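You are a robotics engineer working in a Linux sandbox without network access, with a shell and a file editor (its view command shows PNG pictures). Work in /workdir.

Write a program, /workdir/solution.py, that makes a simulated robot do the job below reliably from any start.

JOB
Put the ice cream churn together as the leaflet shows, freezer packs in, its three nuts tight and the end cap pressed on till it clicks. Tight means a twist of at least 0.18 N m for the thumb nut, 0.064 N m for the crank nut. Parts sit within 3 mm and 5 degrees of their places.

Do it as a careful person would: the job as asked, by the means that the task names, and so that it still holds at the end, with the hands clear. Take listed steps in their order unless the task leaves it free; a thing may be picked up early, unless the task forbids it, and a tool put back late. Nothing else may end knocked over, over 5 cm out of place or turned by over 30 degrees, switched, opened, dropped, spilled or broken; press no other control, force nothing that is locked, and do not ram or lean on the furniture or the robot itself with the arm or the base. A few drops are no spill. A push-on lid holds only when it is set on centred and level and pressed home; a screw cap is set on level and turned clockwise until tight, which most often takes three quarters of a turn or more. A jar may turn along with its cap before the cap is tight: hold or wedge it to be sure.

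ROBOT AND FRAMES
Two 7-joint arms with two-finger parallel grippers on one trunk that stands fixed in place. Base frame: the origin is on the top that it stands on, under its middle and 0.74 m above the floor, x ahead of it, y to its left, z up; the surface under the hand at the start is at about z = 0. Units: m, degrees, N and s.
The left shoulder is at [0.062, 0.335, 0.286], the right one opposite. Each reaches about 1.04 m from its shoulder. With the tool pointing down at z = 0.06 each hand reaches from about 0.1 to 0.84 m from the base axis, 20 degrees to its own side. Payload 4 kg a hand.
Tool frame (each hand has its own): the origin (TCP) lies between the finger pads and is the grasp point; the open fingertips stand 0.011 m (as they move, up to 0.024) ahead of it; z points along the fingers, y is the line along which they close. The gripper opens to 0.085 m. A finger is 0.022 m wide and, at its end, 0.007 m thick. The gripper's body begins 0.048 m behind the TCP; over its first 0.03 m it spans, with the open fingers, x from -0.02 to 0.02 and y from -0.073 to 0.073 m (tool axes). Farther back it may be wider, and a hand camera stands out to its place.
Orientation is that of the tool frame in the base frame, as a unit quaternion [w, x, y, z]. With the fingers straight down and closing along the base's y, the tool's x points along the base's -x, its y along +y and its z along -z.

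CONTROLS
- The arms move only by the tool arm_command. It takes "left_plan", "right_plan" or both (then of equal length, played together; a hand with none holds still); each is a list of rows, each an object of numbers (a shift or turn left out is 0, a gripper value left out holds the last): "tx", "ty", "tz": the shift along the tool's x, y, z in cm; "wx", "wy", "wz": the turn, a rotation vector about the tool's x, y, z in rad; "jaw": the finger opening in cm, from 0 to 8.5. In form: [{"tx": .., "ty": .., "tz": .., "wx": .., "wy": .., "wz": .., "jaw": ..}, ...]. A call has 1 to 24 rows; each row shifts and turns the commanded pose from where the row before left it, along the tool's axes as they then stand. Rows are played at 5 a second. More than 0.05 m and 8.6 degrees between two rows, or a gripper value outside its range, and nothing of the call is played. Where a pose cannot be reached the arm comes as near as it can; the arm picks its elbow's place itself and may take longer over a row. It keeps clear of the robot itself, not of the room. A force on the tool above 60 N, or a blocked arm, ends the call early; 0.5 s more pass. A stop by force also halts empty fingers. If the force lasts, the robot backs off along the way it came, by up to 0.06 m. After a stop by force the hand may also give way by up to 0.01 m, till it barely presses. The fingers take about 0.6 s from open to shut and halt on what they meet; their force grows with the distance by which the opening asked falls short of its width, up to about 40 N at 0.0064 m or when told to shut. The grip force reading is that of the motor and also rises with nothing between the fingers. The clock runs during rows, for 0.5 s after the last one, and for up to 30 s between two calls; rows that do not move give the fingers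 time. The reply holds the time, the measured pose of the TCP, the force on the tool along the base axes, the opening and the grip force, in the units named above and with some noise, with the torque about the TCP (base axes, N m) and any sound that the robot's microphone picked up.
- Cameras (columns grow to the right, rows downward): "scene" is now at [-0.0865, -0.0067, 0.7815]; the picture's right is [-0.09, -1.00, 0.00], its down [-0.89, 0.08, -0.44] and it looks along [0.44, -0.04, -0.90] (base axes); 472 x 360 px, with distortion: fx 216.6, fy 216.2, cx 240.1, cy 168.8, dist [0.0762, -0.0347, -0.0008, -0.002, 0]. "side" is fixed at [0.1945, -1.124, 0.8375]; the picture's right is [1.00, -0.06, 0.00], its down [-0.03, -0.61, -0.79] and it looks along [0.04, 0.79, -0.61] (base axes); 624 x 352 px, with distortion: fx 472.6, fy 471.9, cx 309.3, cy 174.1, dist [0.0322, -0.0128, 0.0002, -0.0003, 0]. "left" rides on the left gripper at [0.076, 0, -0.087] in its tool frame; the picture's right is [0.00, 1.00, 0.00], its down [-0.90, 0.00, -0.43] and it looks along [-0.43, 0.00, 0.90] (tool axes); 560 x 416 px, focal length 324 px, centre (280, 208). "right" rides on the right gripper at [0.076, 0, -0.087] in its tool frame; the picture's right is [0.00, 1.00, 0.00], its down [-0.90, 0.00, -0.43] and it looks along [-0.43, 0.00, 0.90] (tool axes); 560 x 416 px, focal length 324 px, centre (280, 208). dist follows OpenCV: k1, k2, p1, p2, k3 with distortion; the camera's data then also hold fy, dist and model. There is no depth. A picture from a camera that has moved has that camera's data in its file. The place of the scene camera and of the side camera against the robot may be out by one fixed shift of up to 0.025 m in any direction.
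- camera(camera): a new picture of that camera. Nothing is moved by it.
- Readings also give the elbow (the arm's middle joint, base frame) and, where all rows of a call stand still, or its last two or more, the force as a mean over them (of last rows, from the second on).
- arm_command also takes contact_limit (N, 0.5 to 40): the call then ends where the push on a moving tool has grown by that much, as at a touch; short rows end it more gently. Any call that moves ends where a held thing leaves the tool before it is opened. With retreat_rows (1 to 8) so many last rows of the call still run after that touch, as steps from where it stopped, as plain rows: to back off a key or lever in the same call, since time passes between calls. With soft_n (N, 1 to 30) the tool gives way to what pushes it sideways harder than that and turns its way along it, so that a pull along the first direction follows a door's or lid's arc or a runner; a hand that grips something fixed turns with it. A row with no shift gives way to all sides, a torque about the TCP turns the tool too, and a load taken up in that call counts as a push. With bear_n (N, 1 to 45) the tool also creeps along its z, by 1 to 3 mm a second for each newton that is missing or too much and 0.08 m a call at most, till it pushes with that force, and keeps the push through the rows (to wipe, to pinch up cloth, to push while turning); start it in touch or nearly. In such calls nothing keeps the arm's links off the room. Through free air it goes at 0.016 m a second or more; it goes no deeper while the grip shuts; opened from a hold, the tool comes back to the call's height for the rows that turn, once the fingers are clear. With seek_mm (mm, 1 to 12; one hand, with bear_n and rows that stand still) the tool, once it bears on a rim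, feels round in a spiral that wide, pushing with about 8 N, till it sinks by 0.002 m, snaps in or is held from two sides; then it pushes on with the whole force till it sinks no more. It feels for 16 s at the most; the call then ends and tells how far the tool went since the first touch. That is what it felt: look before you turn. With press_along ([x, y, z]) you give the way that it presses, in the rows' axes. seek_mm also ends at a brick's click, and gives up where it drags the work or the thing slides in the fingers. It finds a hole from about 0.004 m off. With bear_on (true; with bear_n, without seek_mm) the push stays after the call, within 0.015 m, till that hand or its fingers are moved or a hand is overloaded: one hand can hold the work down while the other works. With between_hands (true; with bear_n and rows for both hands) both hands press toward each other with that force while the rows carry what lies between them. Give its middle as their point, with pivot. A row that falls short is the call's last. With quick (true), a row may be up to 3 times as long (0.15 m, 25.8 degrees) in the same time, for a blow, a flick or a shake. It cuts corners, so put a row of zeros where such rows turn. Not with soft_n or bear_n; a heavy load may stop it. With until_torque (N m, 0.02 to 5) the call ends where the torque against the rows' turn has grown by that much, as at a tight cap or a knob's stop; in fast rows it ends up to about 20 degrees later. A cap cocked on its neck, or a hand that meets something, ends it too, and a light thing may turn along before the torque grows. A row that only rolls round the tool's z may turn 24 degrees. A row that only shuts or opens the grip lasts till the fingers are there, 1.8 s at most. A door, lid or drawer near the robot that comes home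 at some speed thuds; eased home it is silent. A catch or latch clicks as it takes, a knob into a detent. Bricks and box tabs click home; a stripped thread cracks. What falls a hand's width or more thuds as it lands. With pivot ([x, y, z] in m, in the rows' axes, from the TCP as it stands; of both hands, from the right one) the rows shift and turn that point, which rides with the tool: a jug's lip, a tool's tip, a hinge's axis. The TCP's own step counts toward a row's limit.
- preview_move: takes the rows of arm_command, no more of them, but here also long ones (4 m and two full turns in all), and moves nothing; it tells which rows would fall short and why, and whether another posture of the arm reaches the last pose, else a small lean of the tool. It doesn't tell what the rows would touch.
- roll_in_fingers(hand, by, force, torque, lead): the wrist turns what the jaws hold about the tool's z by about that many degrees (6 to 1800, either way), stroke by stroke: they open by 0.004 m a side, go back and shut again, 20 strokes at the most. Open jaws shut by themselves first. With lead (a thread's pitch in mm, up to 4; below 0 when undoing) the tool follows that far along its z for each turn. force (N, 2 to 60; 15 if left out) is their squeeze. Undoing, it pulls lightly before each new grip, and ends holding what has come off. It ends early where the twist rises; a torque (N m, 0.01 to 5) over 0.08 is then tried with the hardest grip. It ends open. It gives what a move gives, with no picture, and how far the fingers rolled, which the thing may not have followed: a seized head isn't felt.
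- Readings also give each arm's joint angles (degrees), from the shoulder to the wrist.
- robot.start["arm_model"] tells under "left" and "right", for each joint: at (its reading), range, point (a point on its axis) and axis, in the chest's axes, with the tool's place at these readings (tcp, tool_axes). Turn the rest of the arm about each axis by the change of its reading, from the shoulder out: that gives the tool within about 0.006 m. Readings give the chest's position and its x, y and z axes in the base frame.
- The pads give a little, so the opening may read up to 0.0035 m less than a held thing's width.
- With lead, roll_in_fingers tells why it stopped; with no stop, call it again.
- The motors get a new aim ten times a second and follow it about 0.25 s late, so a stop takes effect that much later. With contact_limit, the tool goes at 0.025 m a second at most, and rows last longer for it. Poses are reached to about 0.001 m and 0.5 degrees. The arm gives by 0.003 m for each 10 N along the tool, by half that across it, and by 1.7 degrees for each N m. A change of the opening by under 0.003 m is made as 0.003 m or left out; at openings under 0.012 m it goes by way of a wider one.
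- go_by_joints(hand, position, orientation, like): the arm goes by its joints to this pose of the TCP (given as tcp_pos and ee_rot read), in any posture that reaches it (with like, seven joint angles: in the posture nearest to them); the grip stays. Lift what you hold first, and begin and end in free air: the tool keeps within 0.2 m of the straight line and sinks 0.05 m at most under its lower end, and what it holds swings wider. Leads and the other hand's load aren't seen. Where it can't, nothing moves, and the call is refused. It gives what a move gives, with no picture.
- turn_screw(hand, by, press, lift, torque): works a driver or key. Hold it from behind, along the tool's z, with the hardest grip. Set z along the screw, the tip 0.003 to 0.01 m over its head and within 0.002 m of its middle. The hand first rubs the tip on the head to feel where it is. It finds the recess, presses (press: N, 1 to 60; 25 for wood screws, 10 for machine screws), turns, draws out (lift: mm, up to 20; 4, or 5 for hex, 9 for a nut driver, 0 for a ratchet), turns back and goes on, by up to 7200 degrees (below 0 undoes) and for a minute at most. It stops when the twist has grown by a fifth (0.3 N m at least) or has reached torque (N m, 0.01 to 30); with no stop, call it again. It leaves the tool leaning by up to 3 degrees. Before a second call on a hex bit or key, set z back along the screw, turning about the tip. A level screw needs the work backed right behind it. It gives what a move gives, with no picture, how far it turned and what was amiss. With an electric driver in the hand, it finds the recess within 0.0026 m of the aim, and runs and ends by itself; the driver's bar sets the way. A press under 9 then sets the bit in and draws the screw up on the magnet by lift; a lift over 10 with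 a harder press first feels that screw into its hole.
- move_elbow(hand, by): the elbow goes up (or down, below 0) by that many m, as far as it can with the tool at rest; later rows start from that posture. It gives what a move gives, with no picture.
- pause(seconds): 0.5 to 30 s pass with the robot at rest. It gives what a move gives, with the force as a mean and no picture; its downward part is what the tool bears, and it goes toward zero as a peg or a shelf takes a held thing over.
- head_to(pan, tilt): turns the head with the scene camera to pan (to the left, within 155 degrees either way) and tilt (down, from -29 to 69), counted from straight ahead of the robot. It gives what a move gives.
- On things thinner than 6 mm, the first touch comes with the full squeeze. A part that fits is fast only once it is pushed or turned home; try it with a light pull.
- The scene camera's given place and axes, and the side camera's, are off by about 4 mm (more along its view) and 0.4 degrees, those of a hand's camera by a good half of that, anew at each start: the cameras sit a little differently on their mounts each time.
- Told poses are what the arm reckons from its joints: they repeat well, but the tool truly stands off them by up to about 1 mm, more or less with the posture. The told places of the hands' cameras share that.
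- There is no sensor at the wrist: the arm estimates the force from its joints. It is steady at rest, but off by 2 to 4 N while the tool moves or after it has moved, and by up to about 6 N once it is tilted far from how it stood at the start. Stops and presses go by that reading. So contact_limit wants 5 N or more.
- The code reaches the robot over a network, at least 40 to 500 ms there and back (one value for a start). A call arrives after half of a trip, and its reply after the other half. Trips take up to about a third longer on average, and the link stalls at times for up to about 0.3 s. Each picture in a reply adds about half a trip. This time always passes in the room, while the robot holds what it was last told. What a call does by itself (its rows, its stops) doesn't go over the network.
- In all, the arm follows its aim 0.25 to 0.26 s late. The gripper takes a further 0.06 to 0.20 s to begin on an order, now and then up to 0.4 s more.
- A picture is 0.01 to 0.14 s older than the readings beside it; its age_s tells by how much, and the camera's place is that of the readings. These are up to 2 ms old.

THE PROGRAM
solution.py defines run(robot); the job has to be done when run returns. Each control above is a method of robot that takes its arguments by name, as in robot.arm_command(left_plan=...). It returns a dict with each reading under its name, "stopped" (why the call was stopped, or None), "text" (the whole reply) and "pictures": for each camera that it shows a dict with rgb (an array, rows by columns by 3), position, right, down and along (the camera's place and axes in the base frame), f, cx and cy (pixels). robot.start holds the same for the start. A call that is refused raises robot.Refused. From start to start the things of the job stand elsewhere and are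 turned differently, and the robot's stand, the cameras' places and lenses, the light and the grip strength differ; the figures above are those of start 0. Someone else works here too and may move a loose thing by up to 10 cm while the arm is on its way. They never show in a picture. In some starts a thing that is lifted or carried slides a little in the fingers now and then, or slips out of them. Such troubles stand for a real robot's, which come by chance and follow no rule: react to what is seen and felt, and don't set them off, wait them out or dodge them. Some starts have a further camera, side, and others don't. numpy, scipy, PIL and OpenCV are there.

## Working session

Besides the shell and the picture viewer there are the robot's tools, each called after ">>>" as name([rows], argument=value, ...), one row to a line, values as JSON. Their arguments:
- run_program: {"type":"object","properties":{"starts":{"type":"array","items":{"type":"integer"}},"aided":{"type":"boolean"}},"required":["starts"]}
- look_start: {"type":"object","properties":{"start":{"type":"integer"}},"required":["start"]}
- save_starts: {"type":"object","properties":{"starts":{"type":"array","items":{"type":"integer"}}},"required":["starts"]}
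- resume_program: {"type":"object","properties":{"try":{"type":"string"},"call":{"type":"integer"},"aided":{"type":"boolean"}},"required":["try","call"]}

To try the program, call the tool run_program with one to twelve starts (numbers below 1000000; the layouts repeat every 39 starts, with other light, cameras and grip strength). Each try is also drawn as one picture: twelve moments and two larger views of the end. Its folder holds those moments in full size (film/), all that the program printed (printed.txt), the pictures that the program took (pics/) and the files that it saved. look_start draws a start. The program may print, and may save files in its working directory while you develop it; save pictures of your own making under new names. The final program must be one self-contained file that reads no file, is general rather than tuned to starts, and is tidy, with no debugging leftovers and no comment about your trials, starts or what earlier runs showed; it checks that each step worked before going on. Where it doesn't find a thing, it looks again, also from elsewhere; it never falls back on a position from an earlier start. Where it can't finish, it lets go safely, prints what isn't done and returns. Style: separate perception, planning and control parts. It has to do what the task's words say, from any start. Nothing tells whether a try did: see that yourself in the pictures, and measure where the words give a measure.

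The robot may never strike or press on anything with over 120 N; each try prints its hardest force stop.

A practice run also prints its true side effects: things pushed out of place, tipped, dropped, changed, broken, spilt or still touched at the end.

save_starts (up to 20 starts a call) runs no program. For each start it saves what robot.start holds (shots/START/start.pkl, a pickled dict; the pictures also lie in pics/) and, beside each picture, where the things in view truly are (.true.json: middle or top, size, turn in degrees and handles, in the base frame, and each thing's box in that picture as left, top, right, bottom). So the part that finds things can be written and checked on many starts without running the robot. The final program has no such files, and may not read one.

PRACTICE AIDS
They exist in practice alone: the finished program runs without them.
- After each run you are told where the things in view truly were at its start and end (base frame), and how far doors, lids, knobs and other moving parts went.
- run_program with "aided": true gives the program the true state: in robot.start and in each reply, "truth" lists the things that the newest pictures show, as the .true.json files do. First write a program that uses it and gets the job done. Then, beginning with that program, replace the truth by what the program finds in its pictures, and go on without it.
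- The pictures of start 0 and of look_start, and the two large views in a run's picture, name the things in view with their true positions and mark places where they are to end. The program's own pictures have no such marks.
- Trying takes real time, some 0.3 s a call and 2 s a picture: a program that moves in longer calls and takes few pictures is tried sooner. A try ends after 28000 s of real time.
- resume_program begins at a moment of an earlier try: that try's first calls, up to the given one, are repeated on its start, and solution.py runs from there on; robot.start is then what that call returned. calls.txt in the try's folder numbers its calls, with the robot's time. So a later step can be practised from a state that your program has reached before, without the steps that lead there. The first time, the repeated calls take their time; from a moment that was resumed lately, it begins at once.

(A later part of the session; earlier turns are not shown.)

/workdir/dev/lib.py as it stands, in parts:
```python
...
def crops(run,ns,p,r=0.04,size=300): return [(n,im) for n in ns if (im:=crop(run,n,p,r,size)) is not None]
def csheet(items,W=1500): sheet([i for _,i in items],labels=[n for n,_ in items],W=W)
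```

View /workdir/runs/027_start122/film.png

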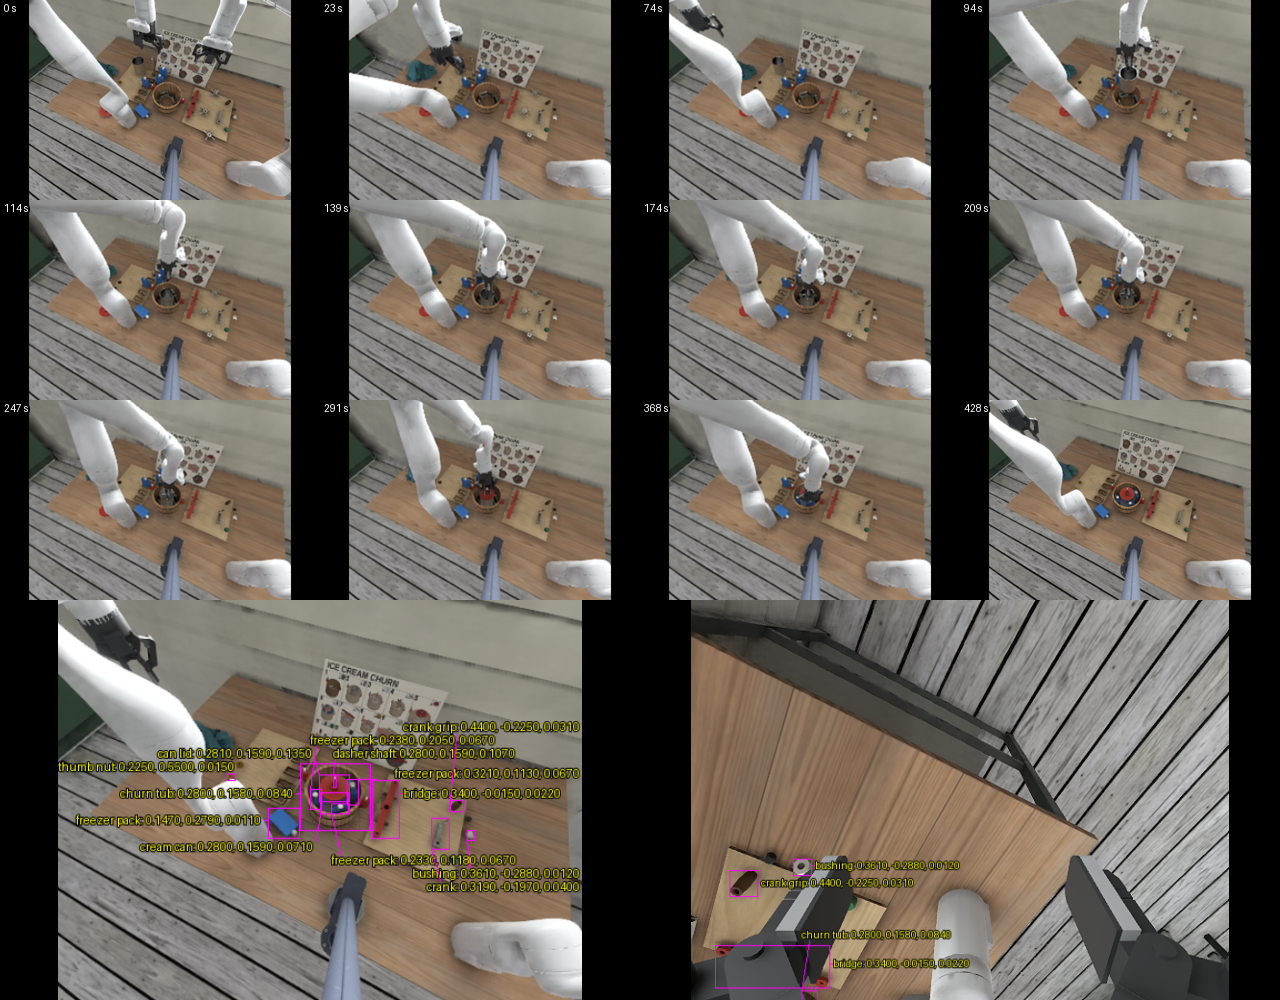

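```bash
cd /workdir; awk '/^== step 11/{f=1} f' runs/027_start127/log.txt | head -12 | cut -c1-260; cat src/45_scene.py
```

```text
== step 11 bridge call 275 t 599 real 847 rss 212
  plan left [348.6 -322.5 22.0] pitch -10 hold 0 cost 1.37 final 0.2s
  update v52 bridge True [-1.1 0.1 0.0][0.0 -0.0 -0.0] tilt 0.000563 score 0.795
  plan left [347.5 -322.4 22.0] pitch -10 hold 0 cost 1.31 final 0.2s
  close left w 38.1
  grip 284 w 38.1 [-0.3 -0.2 0.4][0.2 -0.2 -0.2]
  # 285 arm_ l {} F [0.2 0.2 -0.2]  stopped in row 6 (left hand): the held thing left the tool; the commanded pose is now the measured one
  TROUBLE 285 v52 the bridge slipped out of the fingers
  TROUBLE 355 v83 the bridge is nowhere to be seen
== step 11 bridge call 355 t 733 real 964 rss 272
  TROUBLE 419 v111 the bridge is nowhere to be seen
== step 11 bridge call 419 t 843 real 1054 rss 277


class Scene:
    """What is known to be on the table."""

    MIDDLE, HALF = np.array([0.32, 0.0, 0.0]), np.array([0.42, 0.9])
    SURE, LIKELY = 0.5, 0.42

    def __init__(self):
        self.things, self.clutter, self.ghosts = [], [], []
        self.grid = Grid(self.MIDDLE, self.HALF, 3 * MM)
        self.table = np.ones(self.grid.size, np.uint8)

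    def all_of(self, *kinds):
        return [thing for thing in self.things if thing.kind in kinds]

    @property
    def wall(self):
        """How far ahead the wall is, before which the leaflet stands."""
        return min((leaflet.middle[0] + 0.09 for leaflet in self.all_of(LEAFLET)), default=0.7)

    def floor(self, points):
        """Height of the table or of a board under points."""
        heights = np.zeros(points.shape[:-1])
        for board in self.all_of(*BOARDS):
            local = apply(inverse(board.pose), points)[..., :2]
            heights[(abs(local) < board.kind.shape.high[:2]).all(-1)] = BOARD * MM
        return heights

    def is_level(self, point, radius):
        """Whether no edge of a board runs within radius of a point."""
        ring = np.array([heading_vector(angle) for angle in range(0, 360, 30)])
        return np.ptp(self.floor(point + radius * ring)) == 0

    def on_table(self, point, radius):
        """Whether the table goes on for radius all round a point."""
        ring = point + radius * np.array([heading_vector(angle) for angle in range(0, 360, 45)])
        cells = ((ring - self.grid.corner)[:, 1::-1] / self.grid.cell).astype(int)
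        inside = (cells >= 0).all() and (cells < self.grid.size).all()
        return inside and self.table[tuple(cells.T)].all()

    def evidence(self, colour, views):
        """Evidence of a colour beside the known things; a board hides only other boards."""
        hulls = [hull for thing in self.things
                 for hull in hulls_of(*thing.body)[thing.kind in BOARDS and colour != "plywood":]]
        return Evidence(colour, views, hulls + self.clutter, self.grid, self.table)

    def outline_table(self, views):
        """Find how far the table goes and where cloth lies on it."""
        wood = (self.evidence("wood", views).share(self.grid) > 0.6).astype(np.uint8)
        wood = cv2.morphologyEx(wood, cv2.MORPH_OPEN, np.ones((9, 9), np.uint8))
        hull = fill_hulls(self.grid.size, [np.argwhere(wood)[:, ::-1]])
        self.table = cv2.erode(hull, np.ones((5, 5), np.uint8))
        cloth = (self.evidence("teal", views).share(self.grid) > 0.45).astype(np.uint8)
        cloth = cv2.dilate(cv2.erode(cloth, np.ones((9, 9), np.uint8)), np.ones((13, 13), np.uint8))
        for outline in cv2.findContours(cloth, cv2.RETR_EXTERNAL, cv2.CHAIN_APPROX_SIMPLE)[0]:
            foot = np.array([self.grid.point(row, column) for column, row in outline[:, 0]])
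            self.clutter.append(np.r_[foot, 0.8 * foot + 0.2 * foot.mean(0) + 0.04 * UP])

    def spots(self, kind, evidence, near, reach):
        """Likely places of a kind: where its colour shows from all sides at its height."""
        patch, cell = kind.patch, self.grid.cell
        size = np.clip(np.sort(np.ptp(patch.hulls[0], axis=0))[1], 0.015, 0.2) / cell
        allowed, apart = self.table, int(size + patch.radius / cell / 2)
        if near is not None:
            centre = ((near - self.grid.corner)[:2] / cell).astype(int).tolist()
            allowed = allowed & cv2.circle(0 * allowed, centre, int(reach / cell), 1, -1)
        found = []
        for height in {round(apply(set_on(kind.shape, rest, 0.004), patch.middle)[2] / 0.015)
                       for rest in kind.rests}:
            grid = Grid(self.MIDDLE + 0.015 * height * UP, self.HALF, cell)
            share = evidence.share(grid) ** 2
            blobs = cv2.GaussianBlur(share, (0, 0), size / 4)
            blobs = (blobs - 0.7 * kind.loose * cv2.blur(share, (int(3 * size),) * 2)) * allowed
            for _ in range(5):
                row, column = np.unravel_index(blobs.argmax(), blobs.shape)
                found.append((blobs[row, column], grid.point(row, column)))
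                cv2.circle(blobs, (int(column), int(row)), apart, 0, -1)
        found.sort(key=lambda spot: -spot[0])
        spots = []
        for value, point in found:
            if value > max(0.2 * found[0][0], 0.02) and all(
                    np.linalg.norm(point - other) > 0.02 for other in spots):
                spots.append(point)
        return spots[:6]

    def settle(self, shape, pose):
        """The pose in which a shape comes to rest if it only tips and sinks."""
        centre = apply(pose, shape.centre)
        points = apply(pose, np.r_[shape.corners, shape.surface]) - centre
        points = points[points[:, 2] < points[:, 2].min() + 0.022]
        points = points[::len(points) // 900 + 1]
        axes = np.array([heading_vector(angle) for angle in range(0, 360, 15)] + [np.zeros(3)])
        tip, step = np.eye(3), np.radians(2)
        for _ in range(40):
            tips = Rotation.from_rotvec(axes * step).as_matrix() @ tip
            moved = points @ tips.transpose(0, 2, 1)
            heights = (self.floor(centre + moved) - moved[..., 2]).max(1)
            if heights.min() < heights[-1] - 1e-6:
                tip = tips[heights.argmin()]
            elif (step := step / 2) < 0.002:
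                break
        pose = make_pose(tip, np.r_[centre[:2], heights.min()]) @ shift(*-centre) @ pose
        return levelled(pose) if tilt_of(pose) < 2 else pose

    def resting(self, kind, pose):
        """Distinct poses near a given one in which a thing can rest."""
        if not kind.loose or kind is TUB:
            return [set_on(kind.shape, levelled(pose), 0)]
        poses = [set_on(kind.shape, levelled(pose), perch * MM) for perch in kind.perches
                 if tilt_of(pose) < 20]
        level = self.is_level(apply(pose, kind.shape.middle), kind.shape.radius + 0.004)
        for x, y in [(0, 0)] + [(3, 3), (-3, 3), (3, -3), (-3, -3)] * (not level):
            rest = self.settle(kind.shape, shift(x * MM, y * MM) @ pose)
            rest = shift(-x * MM, -y * MM) @ rest
            if all(abs(rest - other)[2] @ [10, 10, 0, 400] > 1 for other in poses):
                poses.append(rest)
        return poses

    def judge(self, kind, pose, evidence, views, spread):
        """Fit a thing to the views and give it a score for its colour and its edges."""
        blockers = [thing.body for thing in self.things
                    if thing.kind.loose and gap(thing.pose, pose) < 0.25]
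        fit = fit_shape(kind.shape, pose, views, spread, blockers)
        mirrors = kind is SHAFT and tilt_of(pose) < 60
        match = max(evidence.match(kind.patch, fit.pose, views), mirrors * fit.support)
        doubt = 0.02 * tilt_of(fit.pose) / 90 + wrong_end(kind, fit.pose, views)
        return Thing(kind, fit.pose, np.sqrt(match * fit.support) - doubt)

    def refine(self, kind, pose, evidence, views):
        """The thing that fits the views best near a pose; resting poses are preferred."""
        slack = np.clip(kind.shape.radius / 15, 3 * MM, 8 * MM)
        lean = np.clip(0.3 / kind.shape.radius, 2, 10)
        spin = min(lean, 8) if kind.turns or tilt_of(pose) > 10 else 0.01
        free = self.judge(kind, pose, evidence, views, freedom(slack, slack, lean, spin))
        low = lowest(kind.shape, free.pose)
        propped = low > (-3 * MM if tilt_of(free.pose) > 4 else self.floor(free.middle) + 4 * MM)
        options = [free] if propped and kind.loose and kind is not TUB and len(views) > 1 else []
        starts = [free.pose, pose] if tilt_of(pose) < 1 and tilt_of(free.pose) > 5 else [free.pose]
        for rest in [rest for start in starts for rest in self.resting(kind, start)]:
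            loose = 0.01 if tilt_of(rest) < 1 else 1
            spread = freedom(slack, loose * 0.7 * MM, loose * 2, spin)
            options.append(self.judge(kind, rest, evidence, views, spread))
            options[-1].score += 0.03
        return max(options, key=lambda option: option.score)

    def guesses(self, kind, evidence, near, reach):
        """Rough poses for a kind, each with the views that show it best."""
        guesses, spots = [], self.spots(kind, evidence, near, reach)
        if kind is TUB:
            poses = [shift(*(a + b)[:2] / 2) @ turn("z", bearing(a - b))
                     for a, b in itertools.combinations(spots, 2)
                     if abs(np.linalg.norm(a - b) - gap(*STUDS) * MM) < 0.03]
            return [(pose, evidence.best_views(apply(pose, kind.shape.coarse), 3))
                    for pose in poses]
        for spot in spots:
            level = self.floor(spot) * kind.loose
            poses = guess_poses(kind, evidence, spot, level)
            if poses and not kind.loose:
                poses = guess_poses(kind, evidence, apply(poses[0], kind.patch.middle), level)
            kept = []
            for pose in poses:
                alike = sum(np.allclose(pose[2, :3], other[2, :3]) for other in kept)
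                if alike < 2 and not (kind is SHAFT and tilt_of(pose) < 20):
                    kept.append(pose)
            for pose in kept[:7]:
                if views := evidence.best_views(apply(pose, kind.patch.surface[::20]), 3):
                    match = evidence.match(kind.patch, pose, views) - 0.04 * tilt_of(pose) / 90
                    guesses.append((match, pose, views))
        guesses.sort(key=lambda guess: -guess[0])
        return [guess[1:] for guess in guesses[:6] if guess[0] > max(0.6 * guesses[0][0], 0.15)]

    def shaft_in(self, tub, evidence):
        """The best sighting of a shaft that has fallen into a tub and leans on a rim."""
        views = sorted(evidence.views, key=lambda view: angle_between(
            view.camera[:3, 2], tub.middle - view.eye))[:3]
        spread = freedom(4 * MM, 3 * MM, 3, 3)
        options = sorted((self.judge(SHAFT, tub.pose @ pose, evidence, views, spread)
                          for pose in leaning_poses()), key=lambda option: -option.score)
        best = max((self.judge(SHAFT, option.pose, evidence, views, spread)
                    for option in options[:5]), key=lambda option: option.score)
        return replace(best, score=best.score - 0.06)

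    def find(self, kind, views, near=None, reach=0.13):
        """The best sighting of a thing of a kind that is not among the known ones, or None."""
        evidence = self.evidence(kind.colour, views)
        guesses = self.guesses(kind, evidence, near, reach)
        for board in self.all_of(PACK_BOARD) * (kind is SHAFT):
            pose = raised(board.pose @ metres(STAND), kind.perches[0] * MM)
            guesses.append((pose, evidence.best_views(apply(pose, kind.shape.surface[::20]), 3)))
        sightings = [self.refine(kind, pose, evidence, seen) for pose, seen in guesses if seen]
        if kind is SHAFT and all(thing.score < 0.6 for thing in sightings):
            sightings += [self.shaft_in(tub, evidence) for tub in self.all_of(TUB)]
        for thing, ghost in itertools.product(sightings, self.ghosts):
            thing.score -= 0.1 * (ghost.kind is kind and gap(ghost.pose, thing.pose) < 0.015)
        return max(sightings, key=lambda thing: thing.score, default=None)

    def stock(self, views):
        """Add all that the views show and that is not known yet; doubtful things go last."""
        for least in (0.55, self.LIKELY):
            for kind in SEARCH_ORDER:
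                for _ in range(kind.count - len(self.all_of(kind))):
                    thing = self.find(kind, views)
                    small = kind.shape.radius < 0.05
                    if not thing or thing.score < (least if small else self.LIKELY):
                        break
                    self.things.append(thing)
        for board, bridge in itertools.product(self.all_of(BRIDGE_BOARD), self.all_of(BRIDGE)):
            if apply(inverse(board.pose), bridge.middle)[1] < 0:
                board.pose = board.pose @ turn("z", 180)

    def tumbled(self, thing, evidence, views):
        """A compact thing in the attitude that fits the views best at its place."""
        kind, level = thing.kind, self.floor(thing.middle)
        poses = [set_on(kind.shape, centred(kind.shape, attitude, thing.middle), level)
                 for attitude in attitudes(kind)]
        spread = freedom(2.5 * MM, 1 * MM, 4, 8)
        options = sorted((self.judge(kind, pose, evidence, views, spread) for pose in poses),
                         key=lambda option: -option.score)
        best = max((self.refine(kind, option.pose, evidence, views) for option in options[:3]),
                   key=lambda option: option.score)
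        return best if best.score > thing.score + 0.02 else thing

    def update(self, thing, views, reach=0.13):
        """Look for a known thing at its pose, then round it; returns whether it was seen."""
        self.things.remove(thing)
        evidence = self.evidence(thing.kind.colour, views)
        seen = self.refine(thing.kind, thing.pose, evidence, views)
        if seen.score < 0.62 or gap(seen.pose, thing.pose) > 4 * MM:
            other = self.find(thing.kind, views, thing.middle, reach)
            seen = other if other and other.score > seen.score else seen
        if thing.kind.compact:
            seen = self.tumbled(seen, evidence, views)
        self.things.append(thing)
        expected = np.linalg.norm(seen.middle - thing.middle) < 4 * MM
        if seen.score < (self.LIKELY if expected else self.SURE):
            return False
        thing.pose, thing.score = seen.pose, seen.score
        return True


def fit_in_hand(kind, hold, pose, view, blockers):
    """Fit a gripped part, which can have slid and swung between the pads."""
    axes = view.tool[:3, :3]
    pivot = apply(pose, kind.shape.middle if kind.compact else np.array(hold.point) * MM)
    free_spin = kind.turns and (len(hold.azimuths) > 4 or kind is BRIDGE)
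    angles = np.radians([0.5, 0.8 if kind is CRANK else 3, 2 if free_spin else 0.2])

    def fit(swung, wider):
        start = shift(*pivot) @ nudge(np.r_[0, 0, 0, np.radians(swung) * axes[:, 1]])
        start = start @ shift(*-pivot) @ pose
        lever = apply(start, kind.shape.middle) - pivot
        spins = np.c_[axes[:, :2], start[:3, 2]] * angles
        spread = np.block([[axes * [2 * MM, 0.3 * MM, 2 * MM], np.cross(spins.T, lever).T],
                           [np.zeros((3, 3)), spins]])
        found = fit_shape(kind.shape, start, [view], wider * spread, blockers)
        return replace(found, support=found.support - wrong_end(kind, found.pose, [view]))

    best = fit(0, 1)
    others = [fit(0, 3)]
    if kind.compact:
        others += [fit(swung, 2) for swung in range(20, 360, 20)]
    elif max(best.support, others[0].support) < 0.58:
        others += [fit(swung, 2) for swung in (12, -12, 24, -24, 36, -36, 48, -48)]
    other = max(others, key=lambda other: other.support)
    return other if other.support > best.support + 0.06 else best
```

```bash
cd /workdir; cat src/40_find.py; sed -n 20,80p dev/lib.py
```

```text
# ======================================================================================
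# Perception: finding things by colour, outline and edges
# ======================================================================================

def ramp(values, start, end):
    return np.clip((values - start) / (end - start), 0, 1)


def neutral(a, b):
    return ramp(a + b, -0.14, -0.28) * ramp(a + b, -0.8, -0.65)


COLOURS = {
    "wood": lambda a, b, light, dip: ramp(np.hypot(a + 0.03, b), 0.2, 0.13),
    "print": lambda a, b, light, dip: ramp(np.hypot(a + 0.03, b), 0.13, 0.2),
    "plywood": lambda a, b, light, dip: ramp(a - b, -0.035, -0.07)
    * ramp(np.hypot(a, b), 0.2, 0.14),
    "grey": lambda a, b, light, dip: neutral(a, b),
    "pale": lambda a, b, light, dip: neutral(a, b) * ramp(light, -0.7, -0.3),
    "black": lambda a, b, light, dip: neutral(a - 0.08, b) * ramp(light, -0.2, -0.5)
    * ramp(dip, 0.15, 0.4),
    "brown": lambda a, b, light, dip: ramp(1.5 * a - 0.5 * b, 0.05, 0.11) * ramp(a - b, 0.3, 0.2)
    * ramp(dip, 0.0, 0.15),
    "red": lambda a, b, light, dip: ramp(a - b, 0.2, 0.4),
    "yellow": lambda a, b, light, dip: ramp(b - a, 0.22, 0.42) * ramp(a, -0.3, -0.2),
    "green": lambda a, b, light, dip: ramp(a, -0.25, -0.45) * ramp(b - 0.25 * a, -0.04, 0.06),
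    "blue": lambda a, b, light, dip: ramp(a + b, -0.5, -0.75) * ramp(b - 0.25 * a, -0.16, -0.24),
    "teal": lambda a, b, light, dip: ramp(a, -0.35, -0.5)
    * ramp(abs(b - 0.25 * a + 0.11), 0.11, 0.07),
}


def tones(rgb):
    """Red against green, green against blue and brightness, all as logarithms."""
    logs = np.log(cv2.GaussianBlur(rgb.astype(np.float32), (0, 0), 0.6) + 4)
    return cv2.transform(logs, np.float32([[1, -1, 0], [0, 1, -1], [1 / 3, 1 / 3, 1 / 3]]))


def table_tint(views):
    """The commonest warm tint in pictures of the table, which sets a camera's white balance."""
    tints = np.concatenate([tones(view.rgb)[::4, ::4, :2].reshape(-1, 2) for view in views])
    counts, a, b = np.histogram2d(*tints.T, bins=50, range=[(0.1, 0.45), (0.1, 0.45)])
    row, column = np.unravel_index(cv2.GaussianBlur(counts, (0, 0), 2).argmax(), counts.shape)
    return np.median(tints[np.linalg.norm(tints - [a[row], b[column]], axis=1) < 0.04], axis=0)


@lru_cache(maxsize=60)
def colour_map(view, colour):
    """How much each pixel of a view has a colour, from 0 to 1, measured against the table."""
    a, b, light = cv2.split(tones(view.rgb) - np.float32([*view.tint, 0]))
    wood = np.hypot(a + 0.04, b) < 0.1
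    light -= np.median(light[wood] if wood.mean() > 0.02 else light)
    width = int(0.035 * view.focal / max(view.eye[2] - 0.02, 0.1)) | 1
    dip = cv2.morphologyEx(light, cv2.MORPH_BLACKHAT, np.ones((width, width), np.uint8))
    return COLOURS[colour](a, b, light, dip).astype(np.float32)


def fill_hulls(size, outlines):
    mask = np.zeros(size, np.uint8)
    for outline in outlines:
        corners = (np.clip(outline, -2000, 2000) * 16).astype(np.int32)
        cv2.fillConvexPoly(mask, cv2.convexHull(corners), 1, shift=4)
    return mask


def silhouette(view, hulls, grow=0):
    """Mask of convex point sets in a view."""
    ahead = [hull for hull in hulls if view.local(hull)[:, 2].max() > 0.02]
    mask = fill_hulls(view.rgb.shape[:2], [view.project(hull) for hull in ahead])
    return cv2.dilate(mask, np.ones((2 * grow + 1, 2 * grow + 1), np.uint8))


def hulls_of(shape, pose):
    return [apply(pose, hull) for hull in shape.hulls]


class Grid:
    """Square cells in a level plane about a middle point; columns run along x and rows along y."""

    def __init__(self, middle, half, cell):
        counts = np.ceil(np.broadcast_to(half, 2) / cell).astype(int)
        self.cell, self.size = cell, tuple(2 * counts[::-1] + 1)
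        self.corner = np.array(middle, float) - np.r_[counts * cell, 0]

    def point(self, row, column):
        return self.corner + np.array([column, row, 0]) * self.cell

    def peak(self, values):
        return self.point(*np.unravel_index(values.argmax(), values.shape))

    def _mapping(self, view):
        rays = view.camera[:3, :3].T @ np.c_[np.eye(3)[:, :2] * self.cell, self.corner - view.eye]
        return np.r_[rays[:2] * view.focal + np.outer(view.centre, rays[2]), rays[2:]]

    def sample(self, view, image):
        """An image of a view, laid onto the plane."""
        return cv2.warpPerspective(image, self._mapping(view), self.size[::-1],
                                   flags=cv2.INTER_LINEAR | cv2.WARP_INVERSE_MAP)

    def show(self, view, values):
        """Values of the cells as they appear in a view."""
        return cv2.warpPerspective(values, self._mapping(view), view.rgb.shape[1::-1])

    def shadow(self, hulls, eye):
        """The cells that convex point sets cover as seen from the eye."""
        rays = [hull - eye for hull in hulls]
        cast = [eye + ray * (self.corner[2] - eye[2]) / np.minimum(ray[:, 2:], -0.02)
                for ray in rays]
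        return fill_hulls(self.size, [(hull - self.corner)[:, :2] / self.cell for hull in cast])


class Evidence:
    """Where a colour shows in some views, within the table and beside known bodies."""

    def __init__(self, colour, views, hulls, grid, table):
        self.views = list(views)
        self.open = {view: (grid.show(view, table) > silhouette(view, hulls + view.robot, 2))
                     .astype(np.float32) for view in views}
        self.colour = {view: colour_map(view, colour) * self.open[view] for view in views}

    def share(self, grid):
        """For each cell, the share of the views that show the colour there."""
        seen = sum(grid.sample(view, self.open[view]) for view in self.views)
        return sum(grid.sample(view, self.colour[view]) for view in self.views) / (seen + 0.3)

    def best_views(self, points, count):
        """The nearest views among those that show most of the points."""
        def merit(view):
            pixels = view.project(points)
            column, row = pixels[view.frames(pixels)].astype(int).T
            distance = np.linalg.norm(points.mean(0) - view.eye)
            return self.open[view][row, column].sum() / len(points) / distance
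        merits = {view: merit(view) for view in self.views}
        ranked = sorted(self.views, key=merits.get, reverse=True)
        return [view for view in ranked[:count] if merits[view] > 0.15 * merits[ranked[0]]]

    def match(self, patch, pose, views):
        """How well a patch is filled with the colour, less how much spills round it."""
        totals = np.zeros((2, 2))
        for view in views:
            inside = silhouette(view, hulls_of(patch, pose))
            near, far = (cv2.dilate(inside, np.ones((n, n), np.uint8)) for n in (3, 9))
            for total, mask in zip(totals, (inside > 0, far > near)):
                seen = max(self.open[view][mask].sum(), 0.5 * mask.sum())
                total += self.colour[view][mask].sum(), seen
        filled, spilt = totals[:, 0] / (totals[:, 1] + 15)
        return filled - spilt


def colour_share(kind, pose, view):
    """The share of a kind's outline at a pose that has its colour in a view."""
    inside = silhouette(view, hulls_of(kind.patch, pose))
    return (colour_map(view, kind.colour) * inside).sum() / max(inside.sum(), 1)


def wrong_end(kind, pose, views):
    """A penalty if a part with one closed end does not show its dark hole as its pose says."""
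    disc = np.array([(x, y, 0) for x in range(-5, 6) for y in range(-5, 6) if x * x + y * y < 28])
    misfits = []
    for view in views if kind in (CAP, CRANK_NUT) else []:
        facing = unit(view.eye - pose[:3, 3]) @ pose[:3, 2]
        pixels = view.project(apply(pose, disc * MM + (facing > 0) * kind.shape.high[2] * UP))
        if abs(facing) > 0.35 and gap(view.camera, pose) < 0.35 and view.frames(pixels).all():
            light = cv2.remap(view.rgb, np.float32([pixels]), None, cv2.INTER_LINEAR).mean(2) + 4
            evenness = np.divide(*np.percentile(light, [10, 80]))
            misfits.append(ramp(evenness, 0.6, 0.4 if facing > 0 else 0.8))
    return 0.15 * sum(misfits) / max(len(misfits), 1)


@dataclass(eq=False)
class Thing:
    kind: Kind
    pose: np.ndarray
    score: float = 0.0

    @property
    def body(self):
        return self.kind.shape, self.pose

    @property
    def middle(self):
        return apply(self.pose, self.kind.shape.middle)


@lru_cache(maxsize=None)
def attitudes(kind):
    """The rotations in which a kind is looked for."""
    step = 15 if kind.shape.radius < 0.08 else 6
    found = []
    for rest in kind.rests:
        period = 360 if abs(rest[2, 2]) < 0.999 else 360 // kind.turns if kind.turns else 1
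        found += [turn("z", yaw) @ rest for yaw in range(0, period, step if kind.turns else 20)]
    return found


def leaning_poses():
    """Poses in the tub of a shaft with its foot on the socket, in the can or beside the can."""
    for foot, height, rim, offsets in ((0, 25, 37, (0,)), (28, 16, 37, range(120, 241, 30)),
                                       (62, FLOOR, 79, range(-75, 76, 25))):
        for angle, offset in itertools.product(range(0, 360, 15), offsets):
            start = foot * heading_vector(angle + offset) + height * UP
            axis = rim * heading_vector(angle) + 128 * UP - start
            lean = turn("z", bearing(axis)) @ turn("y", angle_between(axis, UP))
            yield metres(shift(*start) @ lean)


def lowest(shape, pose):
    return apply(pose, shape.corners)[:, 2].min()


def set_on(shape, pose, level):
    return raised(pose, level - lowest(shape, pose))


def centred(shape, attitude, point):
    """The pose of a shape in an attitude with its middle at a point."""
    return shift(*point - apply(attitude, shape.middle)) @ attitude


def guess_poses(kind, evidence, spot, level):
    """Poses near a spot, best first, in which the kind's outline covers the most of its colour."""
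    patch = kind.patch
    slack = 0.01 + 0.8 * np.linalg.norm((patch.high - patch.low)[:2]) / 2
    cell = np.clip(patch.radius / 25, 0.8 * MM, 4 * MM)
    views = evidence.best_views(spot + 0.5 * np.r_[np.eye(3), -np.eye(3)] * slack, 3)
    if not views:
        return []
    stamp = Grid(spot, 1.2 * patch.radius, cell)
    window = Grid(spot, 1.2 * patch.radius + slack, cell)
    fields = [window.sample(view, evidence.colour[view] - 0.4 * evidence.open[view])
              for view in views]
    guesses = []
    for attitude in attitudes(kind):
        pose = set_on(kind.shape, centred(patch, attitude, spot), level)
        hulls = hulls_of(patch, pose)
        votes = sum(cv2.matchTemplate(values, stamp.shadow(hulls, view.eye).astype(np.float32),
                                      cv2.TM_CCORR) for view, values in zip(views, fields))
        offset = window.peak(votes) - stamp.corner
        guesses.append((votes.max(), shift(*offset) @ pose))
    return [pose for _, pose in sorted(guesses, key=lambda guess: -guess[0])]
    pts=[]
    for it in items:
        sh,pose=it[:2]
        c=Contours(sh,pose,view,(gripper_bodies(view) if grip else [])+[i[:2] for i in items if i is not it],2,3000); pts.append(c.pixels)
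    allp=np.concatenate(pts)
    if box is None:
        if len(allp)==0: allp=np.array([[0,0],[559,415.]])
        box=np.r_[np.maximum(allp.min(0)-pad,0),np.minimum(allp.max(0)+pad,[560,416])].astype(int)
    im=view.rgb[box[1]:box[3],box[0]:box[2]]
    if size: scale=size/max(im.shape[:2])
    im=cv2.resize(im,None,fx=scale,fy=scale,interpolation=cv2.INTER_CUBIC)
    cols=[(0,255,0),(255,0,255),(0,255,255),(255,255,0)]
    for k,p in enumerate(pts):
        for u in p:
            q=((u-box[:2]+0.5)*scale-0.5).round().astype(int); cv2.rectangle(im,tuple(q),tuple(q+(scale>2)),cols[k%4],-1)
    return im
def sheet(ims,out='/workdir/tmp/m.png',W=1800,labels=None):
    x=y=h=0; pos=[]
    for im in ims:
        if x+im.shape[1]>W and x: x=0;y+=h;h=0
        pos.append((x,y)); x+=im.shape[1]+2; h=max(h,im.shape[0]+2)
    S=np.zeros((y+h,max(p[0]+i.shape[1] for p,i in zip(pos,ims)),3),np.uint8)
    for k,((x,y),im) in enumerate(zip(pos,ims)):
        S[y:y+im.shape[0],x:x+im.shape[1]]=im
        if labels: cv2.putText(S,str(labels[k]),(x+2,y+12),0,0.42,(255,255,0),1,cv2.LINE_AA)
    Image.fromarray(S).save(out)
def pview(f):
    d=pickle.load(open(f,'rb')); v=View(d['rgb'],d['camera'],d['focal'],d['centre'],d['tool'],d['opening']); v.side=d.get('side'); return v
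SURV={int(p.split('start')[1]):p for p in glob.glob('/workdir/runs/009_start*')+glob.glob('/workdir/runs/010_start*')}
def survey(s): return [pview(f) for f in sorted(glob.glob(SURV[s]+'/v??.pkl'))]
ALLT=pickle.load(open('/workdir/tmp/allt.pkl','rb'))
def tview(run,n):
    d=pickle.load(open(f'/workdir/runs/{run}/v{n:03d}.pkl','rb')); v=View(d['rgb'],d['camera'],d['focal'],d['centre'],d['tool'],d['opening'])
    K={k.name:k for k in SEARCH_ORDER}
    v.side,v.tint,v.robot=d['side'],d['tint'],d['robot']; v.things=[Thing(K[n],p) for n,p in d['things']]
    v.load=d['load'] and Thing(K[d['load'][0]],v.tool@d['load'][1]); return v
def show(run,ns,ov=True,scale=1.0,W=1700):
    ims=[]
    for n in ns:
        v=tview(run,n); items=[t.body for t in v.things if t.kind.loose and v.frames(v.project(t.middle[None]),-150)[0]]+([v.load.body] if v.load else [])
        ims.append(overlay(v,items,scale=scale,box=np.array([0,0,560,416])) if ov and items else cv2.resize(v.rgb,None,fx=scale,fy=scale,interpolation=cv2.INTER_AREA if scale<1 else cv2.INTER_CUBIC))
    sheet(ims,W=W,labels=ns)
def zoom(run,n,name=None,size=400,pad=25,ov=True,pose=None):
    v=tview(run,n); c=[t for t in v.things if t.kind.name==name]
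    t=min(c,key=lambda t:gap(t.pose,v.tool)) if c else v.load
    if pose is not None: t=Thing(t.kind,pose)
    p=v.project(apply(t.pose,t.kind.shape.corners)); box=np.r_[np.maximum(p.min(0)-pad,0),np.minimum(p.max(0)+pad,[560,416])].astype(int)
    if ov: return overlay(v,[t.body],box=box,size=size)
    im=v.rgb[box[1]:box[3],box[0]:box[2]]; s=size/max(im.shape[:2]); return cv2.resize(im,None,fx=s,fy=s,interpolation=cv2.INTER_CUBIC)
def sub(f,a,b,n=1):
    f='/workdir/src/'+f; s=open(f).read(); assert s.count(a)>=1,(f,a); assert n==0 or s.count(a)==n,(f,a,s.count(a)); open(f,'w').write(s.replace(a,b))
def crop(run,n,p,r=0.04,size=300):
    v=tview(run,n) if isinstance(n,int) else n; p=np.array(p,float); u=v.project(p[None])[0]; h=r*v.focal/np.linalg.norm(v.camera[:3,3]-p)
    if not(0<u[0]<560 and 0<u[1]<416): return None
    s=size/(2*h); return cv2.warpAffine(v.rgb,np.array([[s,0,size/2-s*u[0]],[0,s,size/2-s*u[1]]]),(size,size),flags=cv2.INTER_CUBIC)
def crops(run,ns,p,r=0.04,size=300): return [(n,im) for n in ns if (im:=crop(run,n,p,r,size)) is not None]
def csheet(items,W=1500): sheet([i for _,i in items],labels=[n for n,_ in items],W=W)
```

```bash
cd /workdir/dev; export OMP_NUM_THREADS=1 OPENBLAS_NUM_THREADS=1; grep -n -A16 "^def draw_bridge" ../src/25_parts.py; sed -n 135,205p ../src/25_parts.py; python -c "
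from lib import *
csheet(crops('027_start127',[52,53,54,55],[0.349,-0.306,0.03],0.13,380),W=1600)"
```

```text
66:def draw_bridge():
67-    end = [(104 + 13 * np.cos(t), 13 * np.sin(t)) for t in np.linspace(0.1, 2.26, 10)]
68-    ring = [(19 * np.cos(t), 19 * np.sin(t)) for t in np.linspace(0.74, 1.47, 5)]
69-    half = end + ring + [(-x, y) for x, y in (end + ring)[::-1]]
70-    shape = Shape().prism(half + [(x, -y) for x, y in half[::-1]], 0, 8, smooth=True)
71-    for hole, radius in zip([np.eye(4), *STUDS], (9.3, 5, 5)):
72-        shape.lathe([(radius, 8)], hole)
73-    return shape.finish(1)
74-
75-
76-def draw_collar(hole, neck, shoulder, radius, height):
77-    return Shape().lathe([(hole, 0), (neck, 0), (neck, shoulder), (radius, shoulder),
78-                          (radius, height), (hole, height), (hole, 0)], smooth=(6,)).finish(0.7)
79-
80-
81-def draw_crank():
82-    shape = Shape().tube((11.3, 11.3), (4.55, 4.55), 0, 16).box((33.5, 8), 0, 8, shift(44.8))
--
104:def draw_bridge_board():
105-    shape = Shape().box((150, 140), 0, BOARD)
106-    for x in (-55, 55):
107-        shape.box((4, 24), BOARD, 18, shift(x, 110))
108-    return shape.finish(2)
109-
110-
111-def draw_leaflet():
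112-    return Shape().prism([(0, 0), (286, 0), (143, 259)], -210.5, 210.5, turn("x", 90)).finish(3)
113-
114-
115-def draw_lugs():
116-    shape = Shape()
117-    for stud in STUDS:
118-        shape.box((11, 12.9), 120, 126, stud).lathe([(9.1, 126), (9.1, 150)], stud)
119-    return shape.finish(3)
120-


@dataclass(eq=False)
class Kind:
    """A sort of thing: how it looks, how it may lie and where it is gripped.

    turns is the order of its symmetry about z (0 if round), patch the piece of it that has the
    colour, and perches the heights, besides table and board, at which it may be laid out.
    """

    name: str
    shape: Shape
    colour: str
    turns: int = 0
    count: int = 1
    rests: tuple = ()
    holds: tuple = ()
    patch: Shape = None
    perches: tuple = ()
    loose: bool = True

    def __post_init__(self):
        self.patch = self.patch or self.shape
        self.rests = (np.eye(4), *self.rests)

    @property
    def compact(self):
        """Whether it is so small and squat that its outline is much the same from all sides."""
        return self.shape.radius < 0.02


ON_SIDE, ON_END, OVER = turn("x", 90), turn("y", 90), turn("x", 180)
TUMBLED = (turn("x", 25), turn("x", 52), ON_SIDE, OVER)
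SQUARE, ACROSS, ALONG = (0, 90, 180, 270), (90, 270), (0, 180)

TUB = Kind("tub", draw_tub(), "red", 2, patch=draw_lugs())
CAN = Kind("can", draw_can(), "grey", patch=Shape().lathe([(44, 117), (44, 118)]).finish(3),
           holds=tuple(Hold(tuple(108 * UP + 42.85 * heading_vector(angle)), 4, 10, 20,
                            (angle, angle + 180)) for angle in range(0, 360, 30)))
SHAFT = Kind("shaft", draw_shaft(), "pale", 4, perches=(11,),
             rests=tuple(turn("x", angle) for angle in (25, 40, 55, 75, 92)),
             holds=(Hold((0, 0, 155), 8, 12, 60, SQUARE), Hold((0, 0, 135), 8, 12, 45, SQUARE),
                    *(Hold((0, 0, z), 8, 12, None, SQUARE) for z in (105, 75, 45))))
PADDLE = Kind("paddle", draw_paddle(), "pale", 4, 3, (OVER,),
              (Hold((0, 0, 24), 18, 3.5, 20, SQUARE),))
LID = Kind("lid", draw_lid(), "red", rests=(turn("x", 160),),
           holds=(Hold((0, 0, 16), 28, 5.5, 20),))
PACK = Kind("freezer pack", draw_pack(), "blue", 2, 4,
            (ON_SIDE, ON_END, turn("x", 45), turn("y", 45)),
            (Hold((0, 0, 103), 16.9, 6, 20),
             *(Hold((0, 0, z), width, 12, None, azimuths) for z in (80, 55, 30, 8)
               for width, azimuths in ((20.8, ACROSS), (54, ALONG)))),
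            Shape().box((27, 10.4), 0, 95.8).finish(3))
BRIDGE = Kind("bridge", draw_bridge(), "red", 2, perches=(18,),
              holds=(Hold((0, 0, 4), 38, 7, 38, ACROSS),
                     *(Hold((x, 0, 4), 24, 7, None, ACROSS) for x in (38, -38))))
THUMB_NUT = Kind("thumb nut", draw_collar(3.7, 8.1, 4, 12.8, 14), "yellow", 0, 2, TUMBLED,
                 (Hold((0, 0, 9), 26, 6, 0),))
BUSHING = Kind("bushing", draw_collar(6, 9, 8.2, 14, 18), "pale", 0, 1, TUMBLED,
               (Hold((0, 0, 13.5), 28, 4, 30),))
CRANK = Kind("crank", draw_crank(), "pale", 1,
             rests=tuple(turn("x", angle) for angle in (20, -20, 92, -92)),
             holds=(Hold((0, 0, 9), 22.4, 6.5, 30, ACROSS), Hold((70, 0, 36), 7.8, 12)))
GRIP = Kind("crank grip", draw_grip(), "brown", rests=(ON_SIDE,),
            holds=(Hold((0, 0, 27), 23.4, 11, 60), Hold((0, 0, 38), 22.6, 4),
                   Hold((0, 0, 8), 22.6, 18)))
CRANK_NUT = Kind("crank nut", draw_dome(3, 12.6, 13.2, 10.75, 17.3), "green", 0, 1, TUMBLED,
                 (Hold((0, 0, 8), 25.6, 5, 0),))
CAP = Kind("end cap", draw_dome(3, 8.82, 11, 5.96, 14.2), "black", 0, 1, TUMBLED,
           (Hold((0, 0, 7), 18.1, 4.5, 0),
            *(Hold((0, 0, 5), 18.1, depth) for depth in (8, 10, 18))))
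```

View /workdir/tmp/m.png

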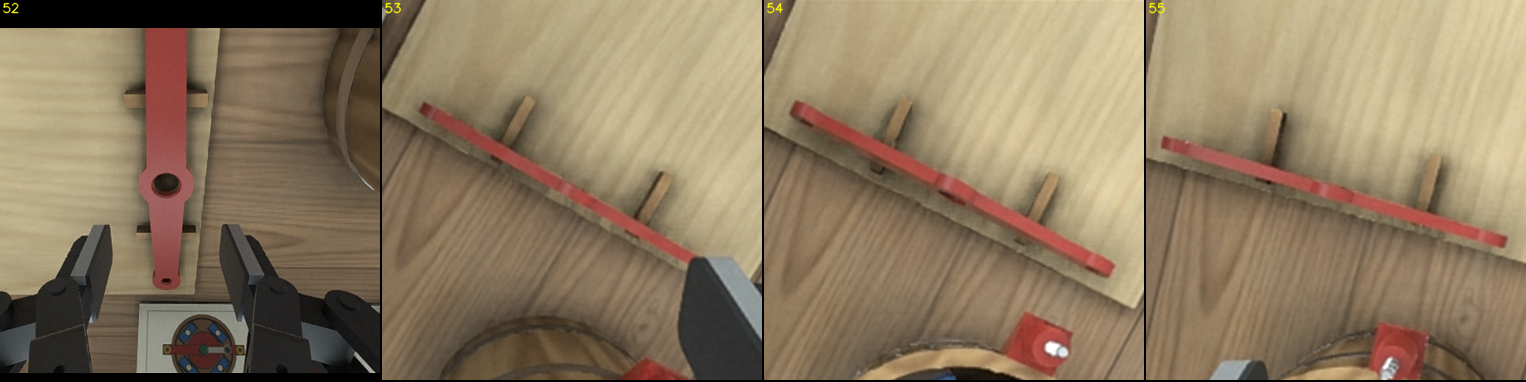

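```bash
cd /workdir; cat dev/sl.py; for r in runs/01[4-9]_* runs/02[67]_*; do [ -f $r/log.txt ] && awk -v R=${r#runs/} '/slipped out/{s=$0; sub(/.*v[0-9]+ the /,"",s); sub(/ slipped.*/,"",s); p=prev; sub(/F \[[^]]*\]/,"",p); k=(p~/thud/)?"thud":""; split(p,a," "); w=1; printf "%s | %s | %s %s | ", R, s, a[3], k; next} w&&/found|TROUBLE|measure|== step/{print substr($0,1,90); w=0} {prev=$0}' $r/log.txt; done
```

```text
from lib import *
import re,sys
d=pickle.load(open('/workdir/shots/0/start.pkl','rb')); KIN={s:Kinematics(d['arm_model'][s],d['chest position']) for s in('left','right')}
for f in sorted(glob.glob(f'/workdir/runs/{sys.argv[1]}/log.txt')):
    L=open(f).read().split('\n'); ng=0
    for i,l in enumerate(L):
        if l.startswith('  grip '): g=l.split()[1]; ng+=1
        if l.startswith('  plan') and '[' in l: pl=l
        if 'slipped out' in l and 'TROUBLE' in l:
            m=re.match(r'\s*swing (\w+) \[(.*?)\]',L[i+1]); p=''
            if m: p=(KIN[m[1]].forward(np.array(m[2].split(),float))[2][:3,3]*1000).round().astype(int)
            fd=next((x for x in L[i+1:i+14] if x.startswith('  found')),'')
            print(f.split('/')[-2][:3],f.split('start')[1][:-8],l.split('the ')[1].split(' slip')[0],'grip#',ng,'+',int(l.split()[1])-int(g) if g.isdigit() else '',re.search(r'\[.*?\]',pl)[0],'final' if 'final' in pl else 'relay',p,' '.join(fd.split()[2:]).split('[')[-1])
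014_start11 | freezer pack | go_b  |   found v50 freezer pack [530.7 -143.8 54.8] tilt 0.000558 0.659
014_start13 | freezer pack | arm_  |   found v49 freezer pack [590.7 -693.0 27.0] tilt 90.1 0.708
014_start13 | freezer pack | arm_  |   found v59 freezer pack [553.4 -615.7 27.0] tilt 90 0.7
014_start17 | freezer pack | arm_  |   found v48 freezer pack [388.9 61.5 10.0] tilt 89.6 0.779
014_start6 | lid | arm_  |   found v33 lid [210.1 150.5 19.0] tilt 5.57e-05 0.933
014_start8 | lid | arm_  |   found v33 lid [81.6 188.7 11.0] tilt 6.68e-05 0.936
014_start8 | lid | arm_  |   found v37 lid [80.2 189.6 11.0] tilt 6.15e-05 0.93
014_start8 | freezer pack | arm_  |   found v48 freezer pack [281.8 158.4 62.8] tilt 0.000111 0.503
017_start23 | thumb nut | go_b  |   found v53 thumb nut [374.5 295.5 15.0] tilt 1.82e-05 0.884
017_start23 | thumb nut | go_b  |   found v65 thumb nut [293.1 277.3 15.0] tilt 2.7e-06 0.896
017_start23 | thumb nut | arm_  |     old(self, kind, *a, **k); t = self.scene.things[-1]; note('  found', f'v{NV[0]}', t.ki
017_start26 | freezer pack | arm_  |   found v44 freezer pack [387.7 115.9 62.8] tilt 9.94e-05 0.652
017_start34 | crank | go_b thud |   found v72 crank [348.3 -280.1 16.7] tilt 93.2 0.742
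018_start39 | shaft | go_b  |   found v20 shaft [468.4 134.7 98.0] tilt 0.000164 0.509
018_start55 | thumb nut | arm_ thud |   found v54 thumb nut [548.8 -57.5 7.0] tilt 6.27e-05 0.911
018_start55 | thumb nut | go_b thud |   found v59 thumb nut [452.8 77.2 15.0] tilt 4.48e-05 0.893
018_start58 | bridge | arm_  |   found v50 bridge [312.8 114.9 22.0] tilt 9.73e-05 0.769
018_start58 | thumb nut | go_b  |   found v59 thumb nut [351.7 608.2 15.0] tilt 4.63e-05 0.836
018_start68 | freezer pack | arm_ thud |   found v38 freezer pack [288.9 155.9 62.8] tilt 0.000219 0.54
018_start68 | bushing | arm_  |   found v77 bushing [126.7 -220.7 9.0] tilt 180 0.825
019_start86 | bridge | arm_ thud |   found v49 bridge [336.4 -202.2 22.0] tilt 7.95e-05 0.79
019_start88 | shaft | go_b thud |   measure v18 shaft [2.9 3.3 0.5][1.7 -2.7 -0.4] sup 0.494 130
019_start89 | freezer pack | arm_  |   found v46 freezer pack [347.6 274.9 14.4] tilt 88.4 0.829
019_start89 | bushing | go_b thud |   TROUBLE 492 v115 the bushing is nowhere to be seen
019_start91 | freezer pack | arm_ thud |   found v46 freezer pack [477.2 30.0 26.9] tilt 89.9 0.726
019_start92 | thumb nut | arm_  |   found v56 thumb nut [348.8 402.4 20.7] tilt 89.7 0.774
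019_start93 | end cap | arm_ thud |   found v115 end cap [218.8 -103.1 17.1] tilt 22.5 0.624
026_start100 | lid | arm_  |   found v32 lid [244.8 261.6 19.0] tilt 4.98e-06 0.904
026_start100 | thumb nut | go_b  |   found v59 thumb nut [360.3 333.7 15.0] tilt 1.97e-05 0.88
026_start100 | thumb nut | go_b  |   found v64 thumb nut [380.9 268.9 20.9] tilt 90.7 0.762
026_start109 | freezer pack | arm_  |   found v44 freezer pack [450.3 244.8 62.8] tilt 0.000182 0.673
026_start109 | freezer pack | arm_  |   found v52 freezer pack [548.6 424.7 10.0] tilt 90.1 0.803
026_start109 | freezer pack | go_b thud |   found v59 freezer pack [560.0 306.6 54.8] tilt 6.69e-05 0.696
026_start109 | freezer pack | arm_  |   found v64 freezer pack [615.0 224.4 26.7] tilt 90.3 0.786
026_start109 | thumb nut | arm_  |   found v94 thumb nut [373.6 304.0 20.9] tilt 90.2 0.777
027_start127 | freezer pack | arm_  |   found v48 freezer pack [550.9 325.0 54.8] tilt 0.000126 0.665
027_start127 | bridge | arm_  |   TROUBLE 355 v83 the bridge is nowhere to be seen
027_start145 | thumb nut | go_b thud |   found v54 thumb nut [81.6 145.7 7.0] tilt 0.000104 0.855
027_start155 | freezer pack | arm_ thud |   found v55 freezer pack [449.4 14.2 27.0] tilt 90.2 0.736
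027_start155 | crank grip | arm_  |   found v98 crank grip [536.4 -501.9 11.7] tilt 90.7 0.702
```

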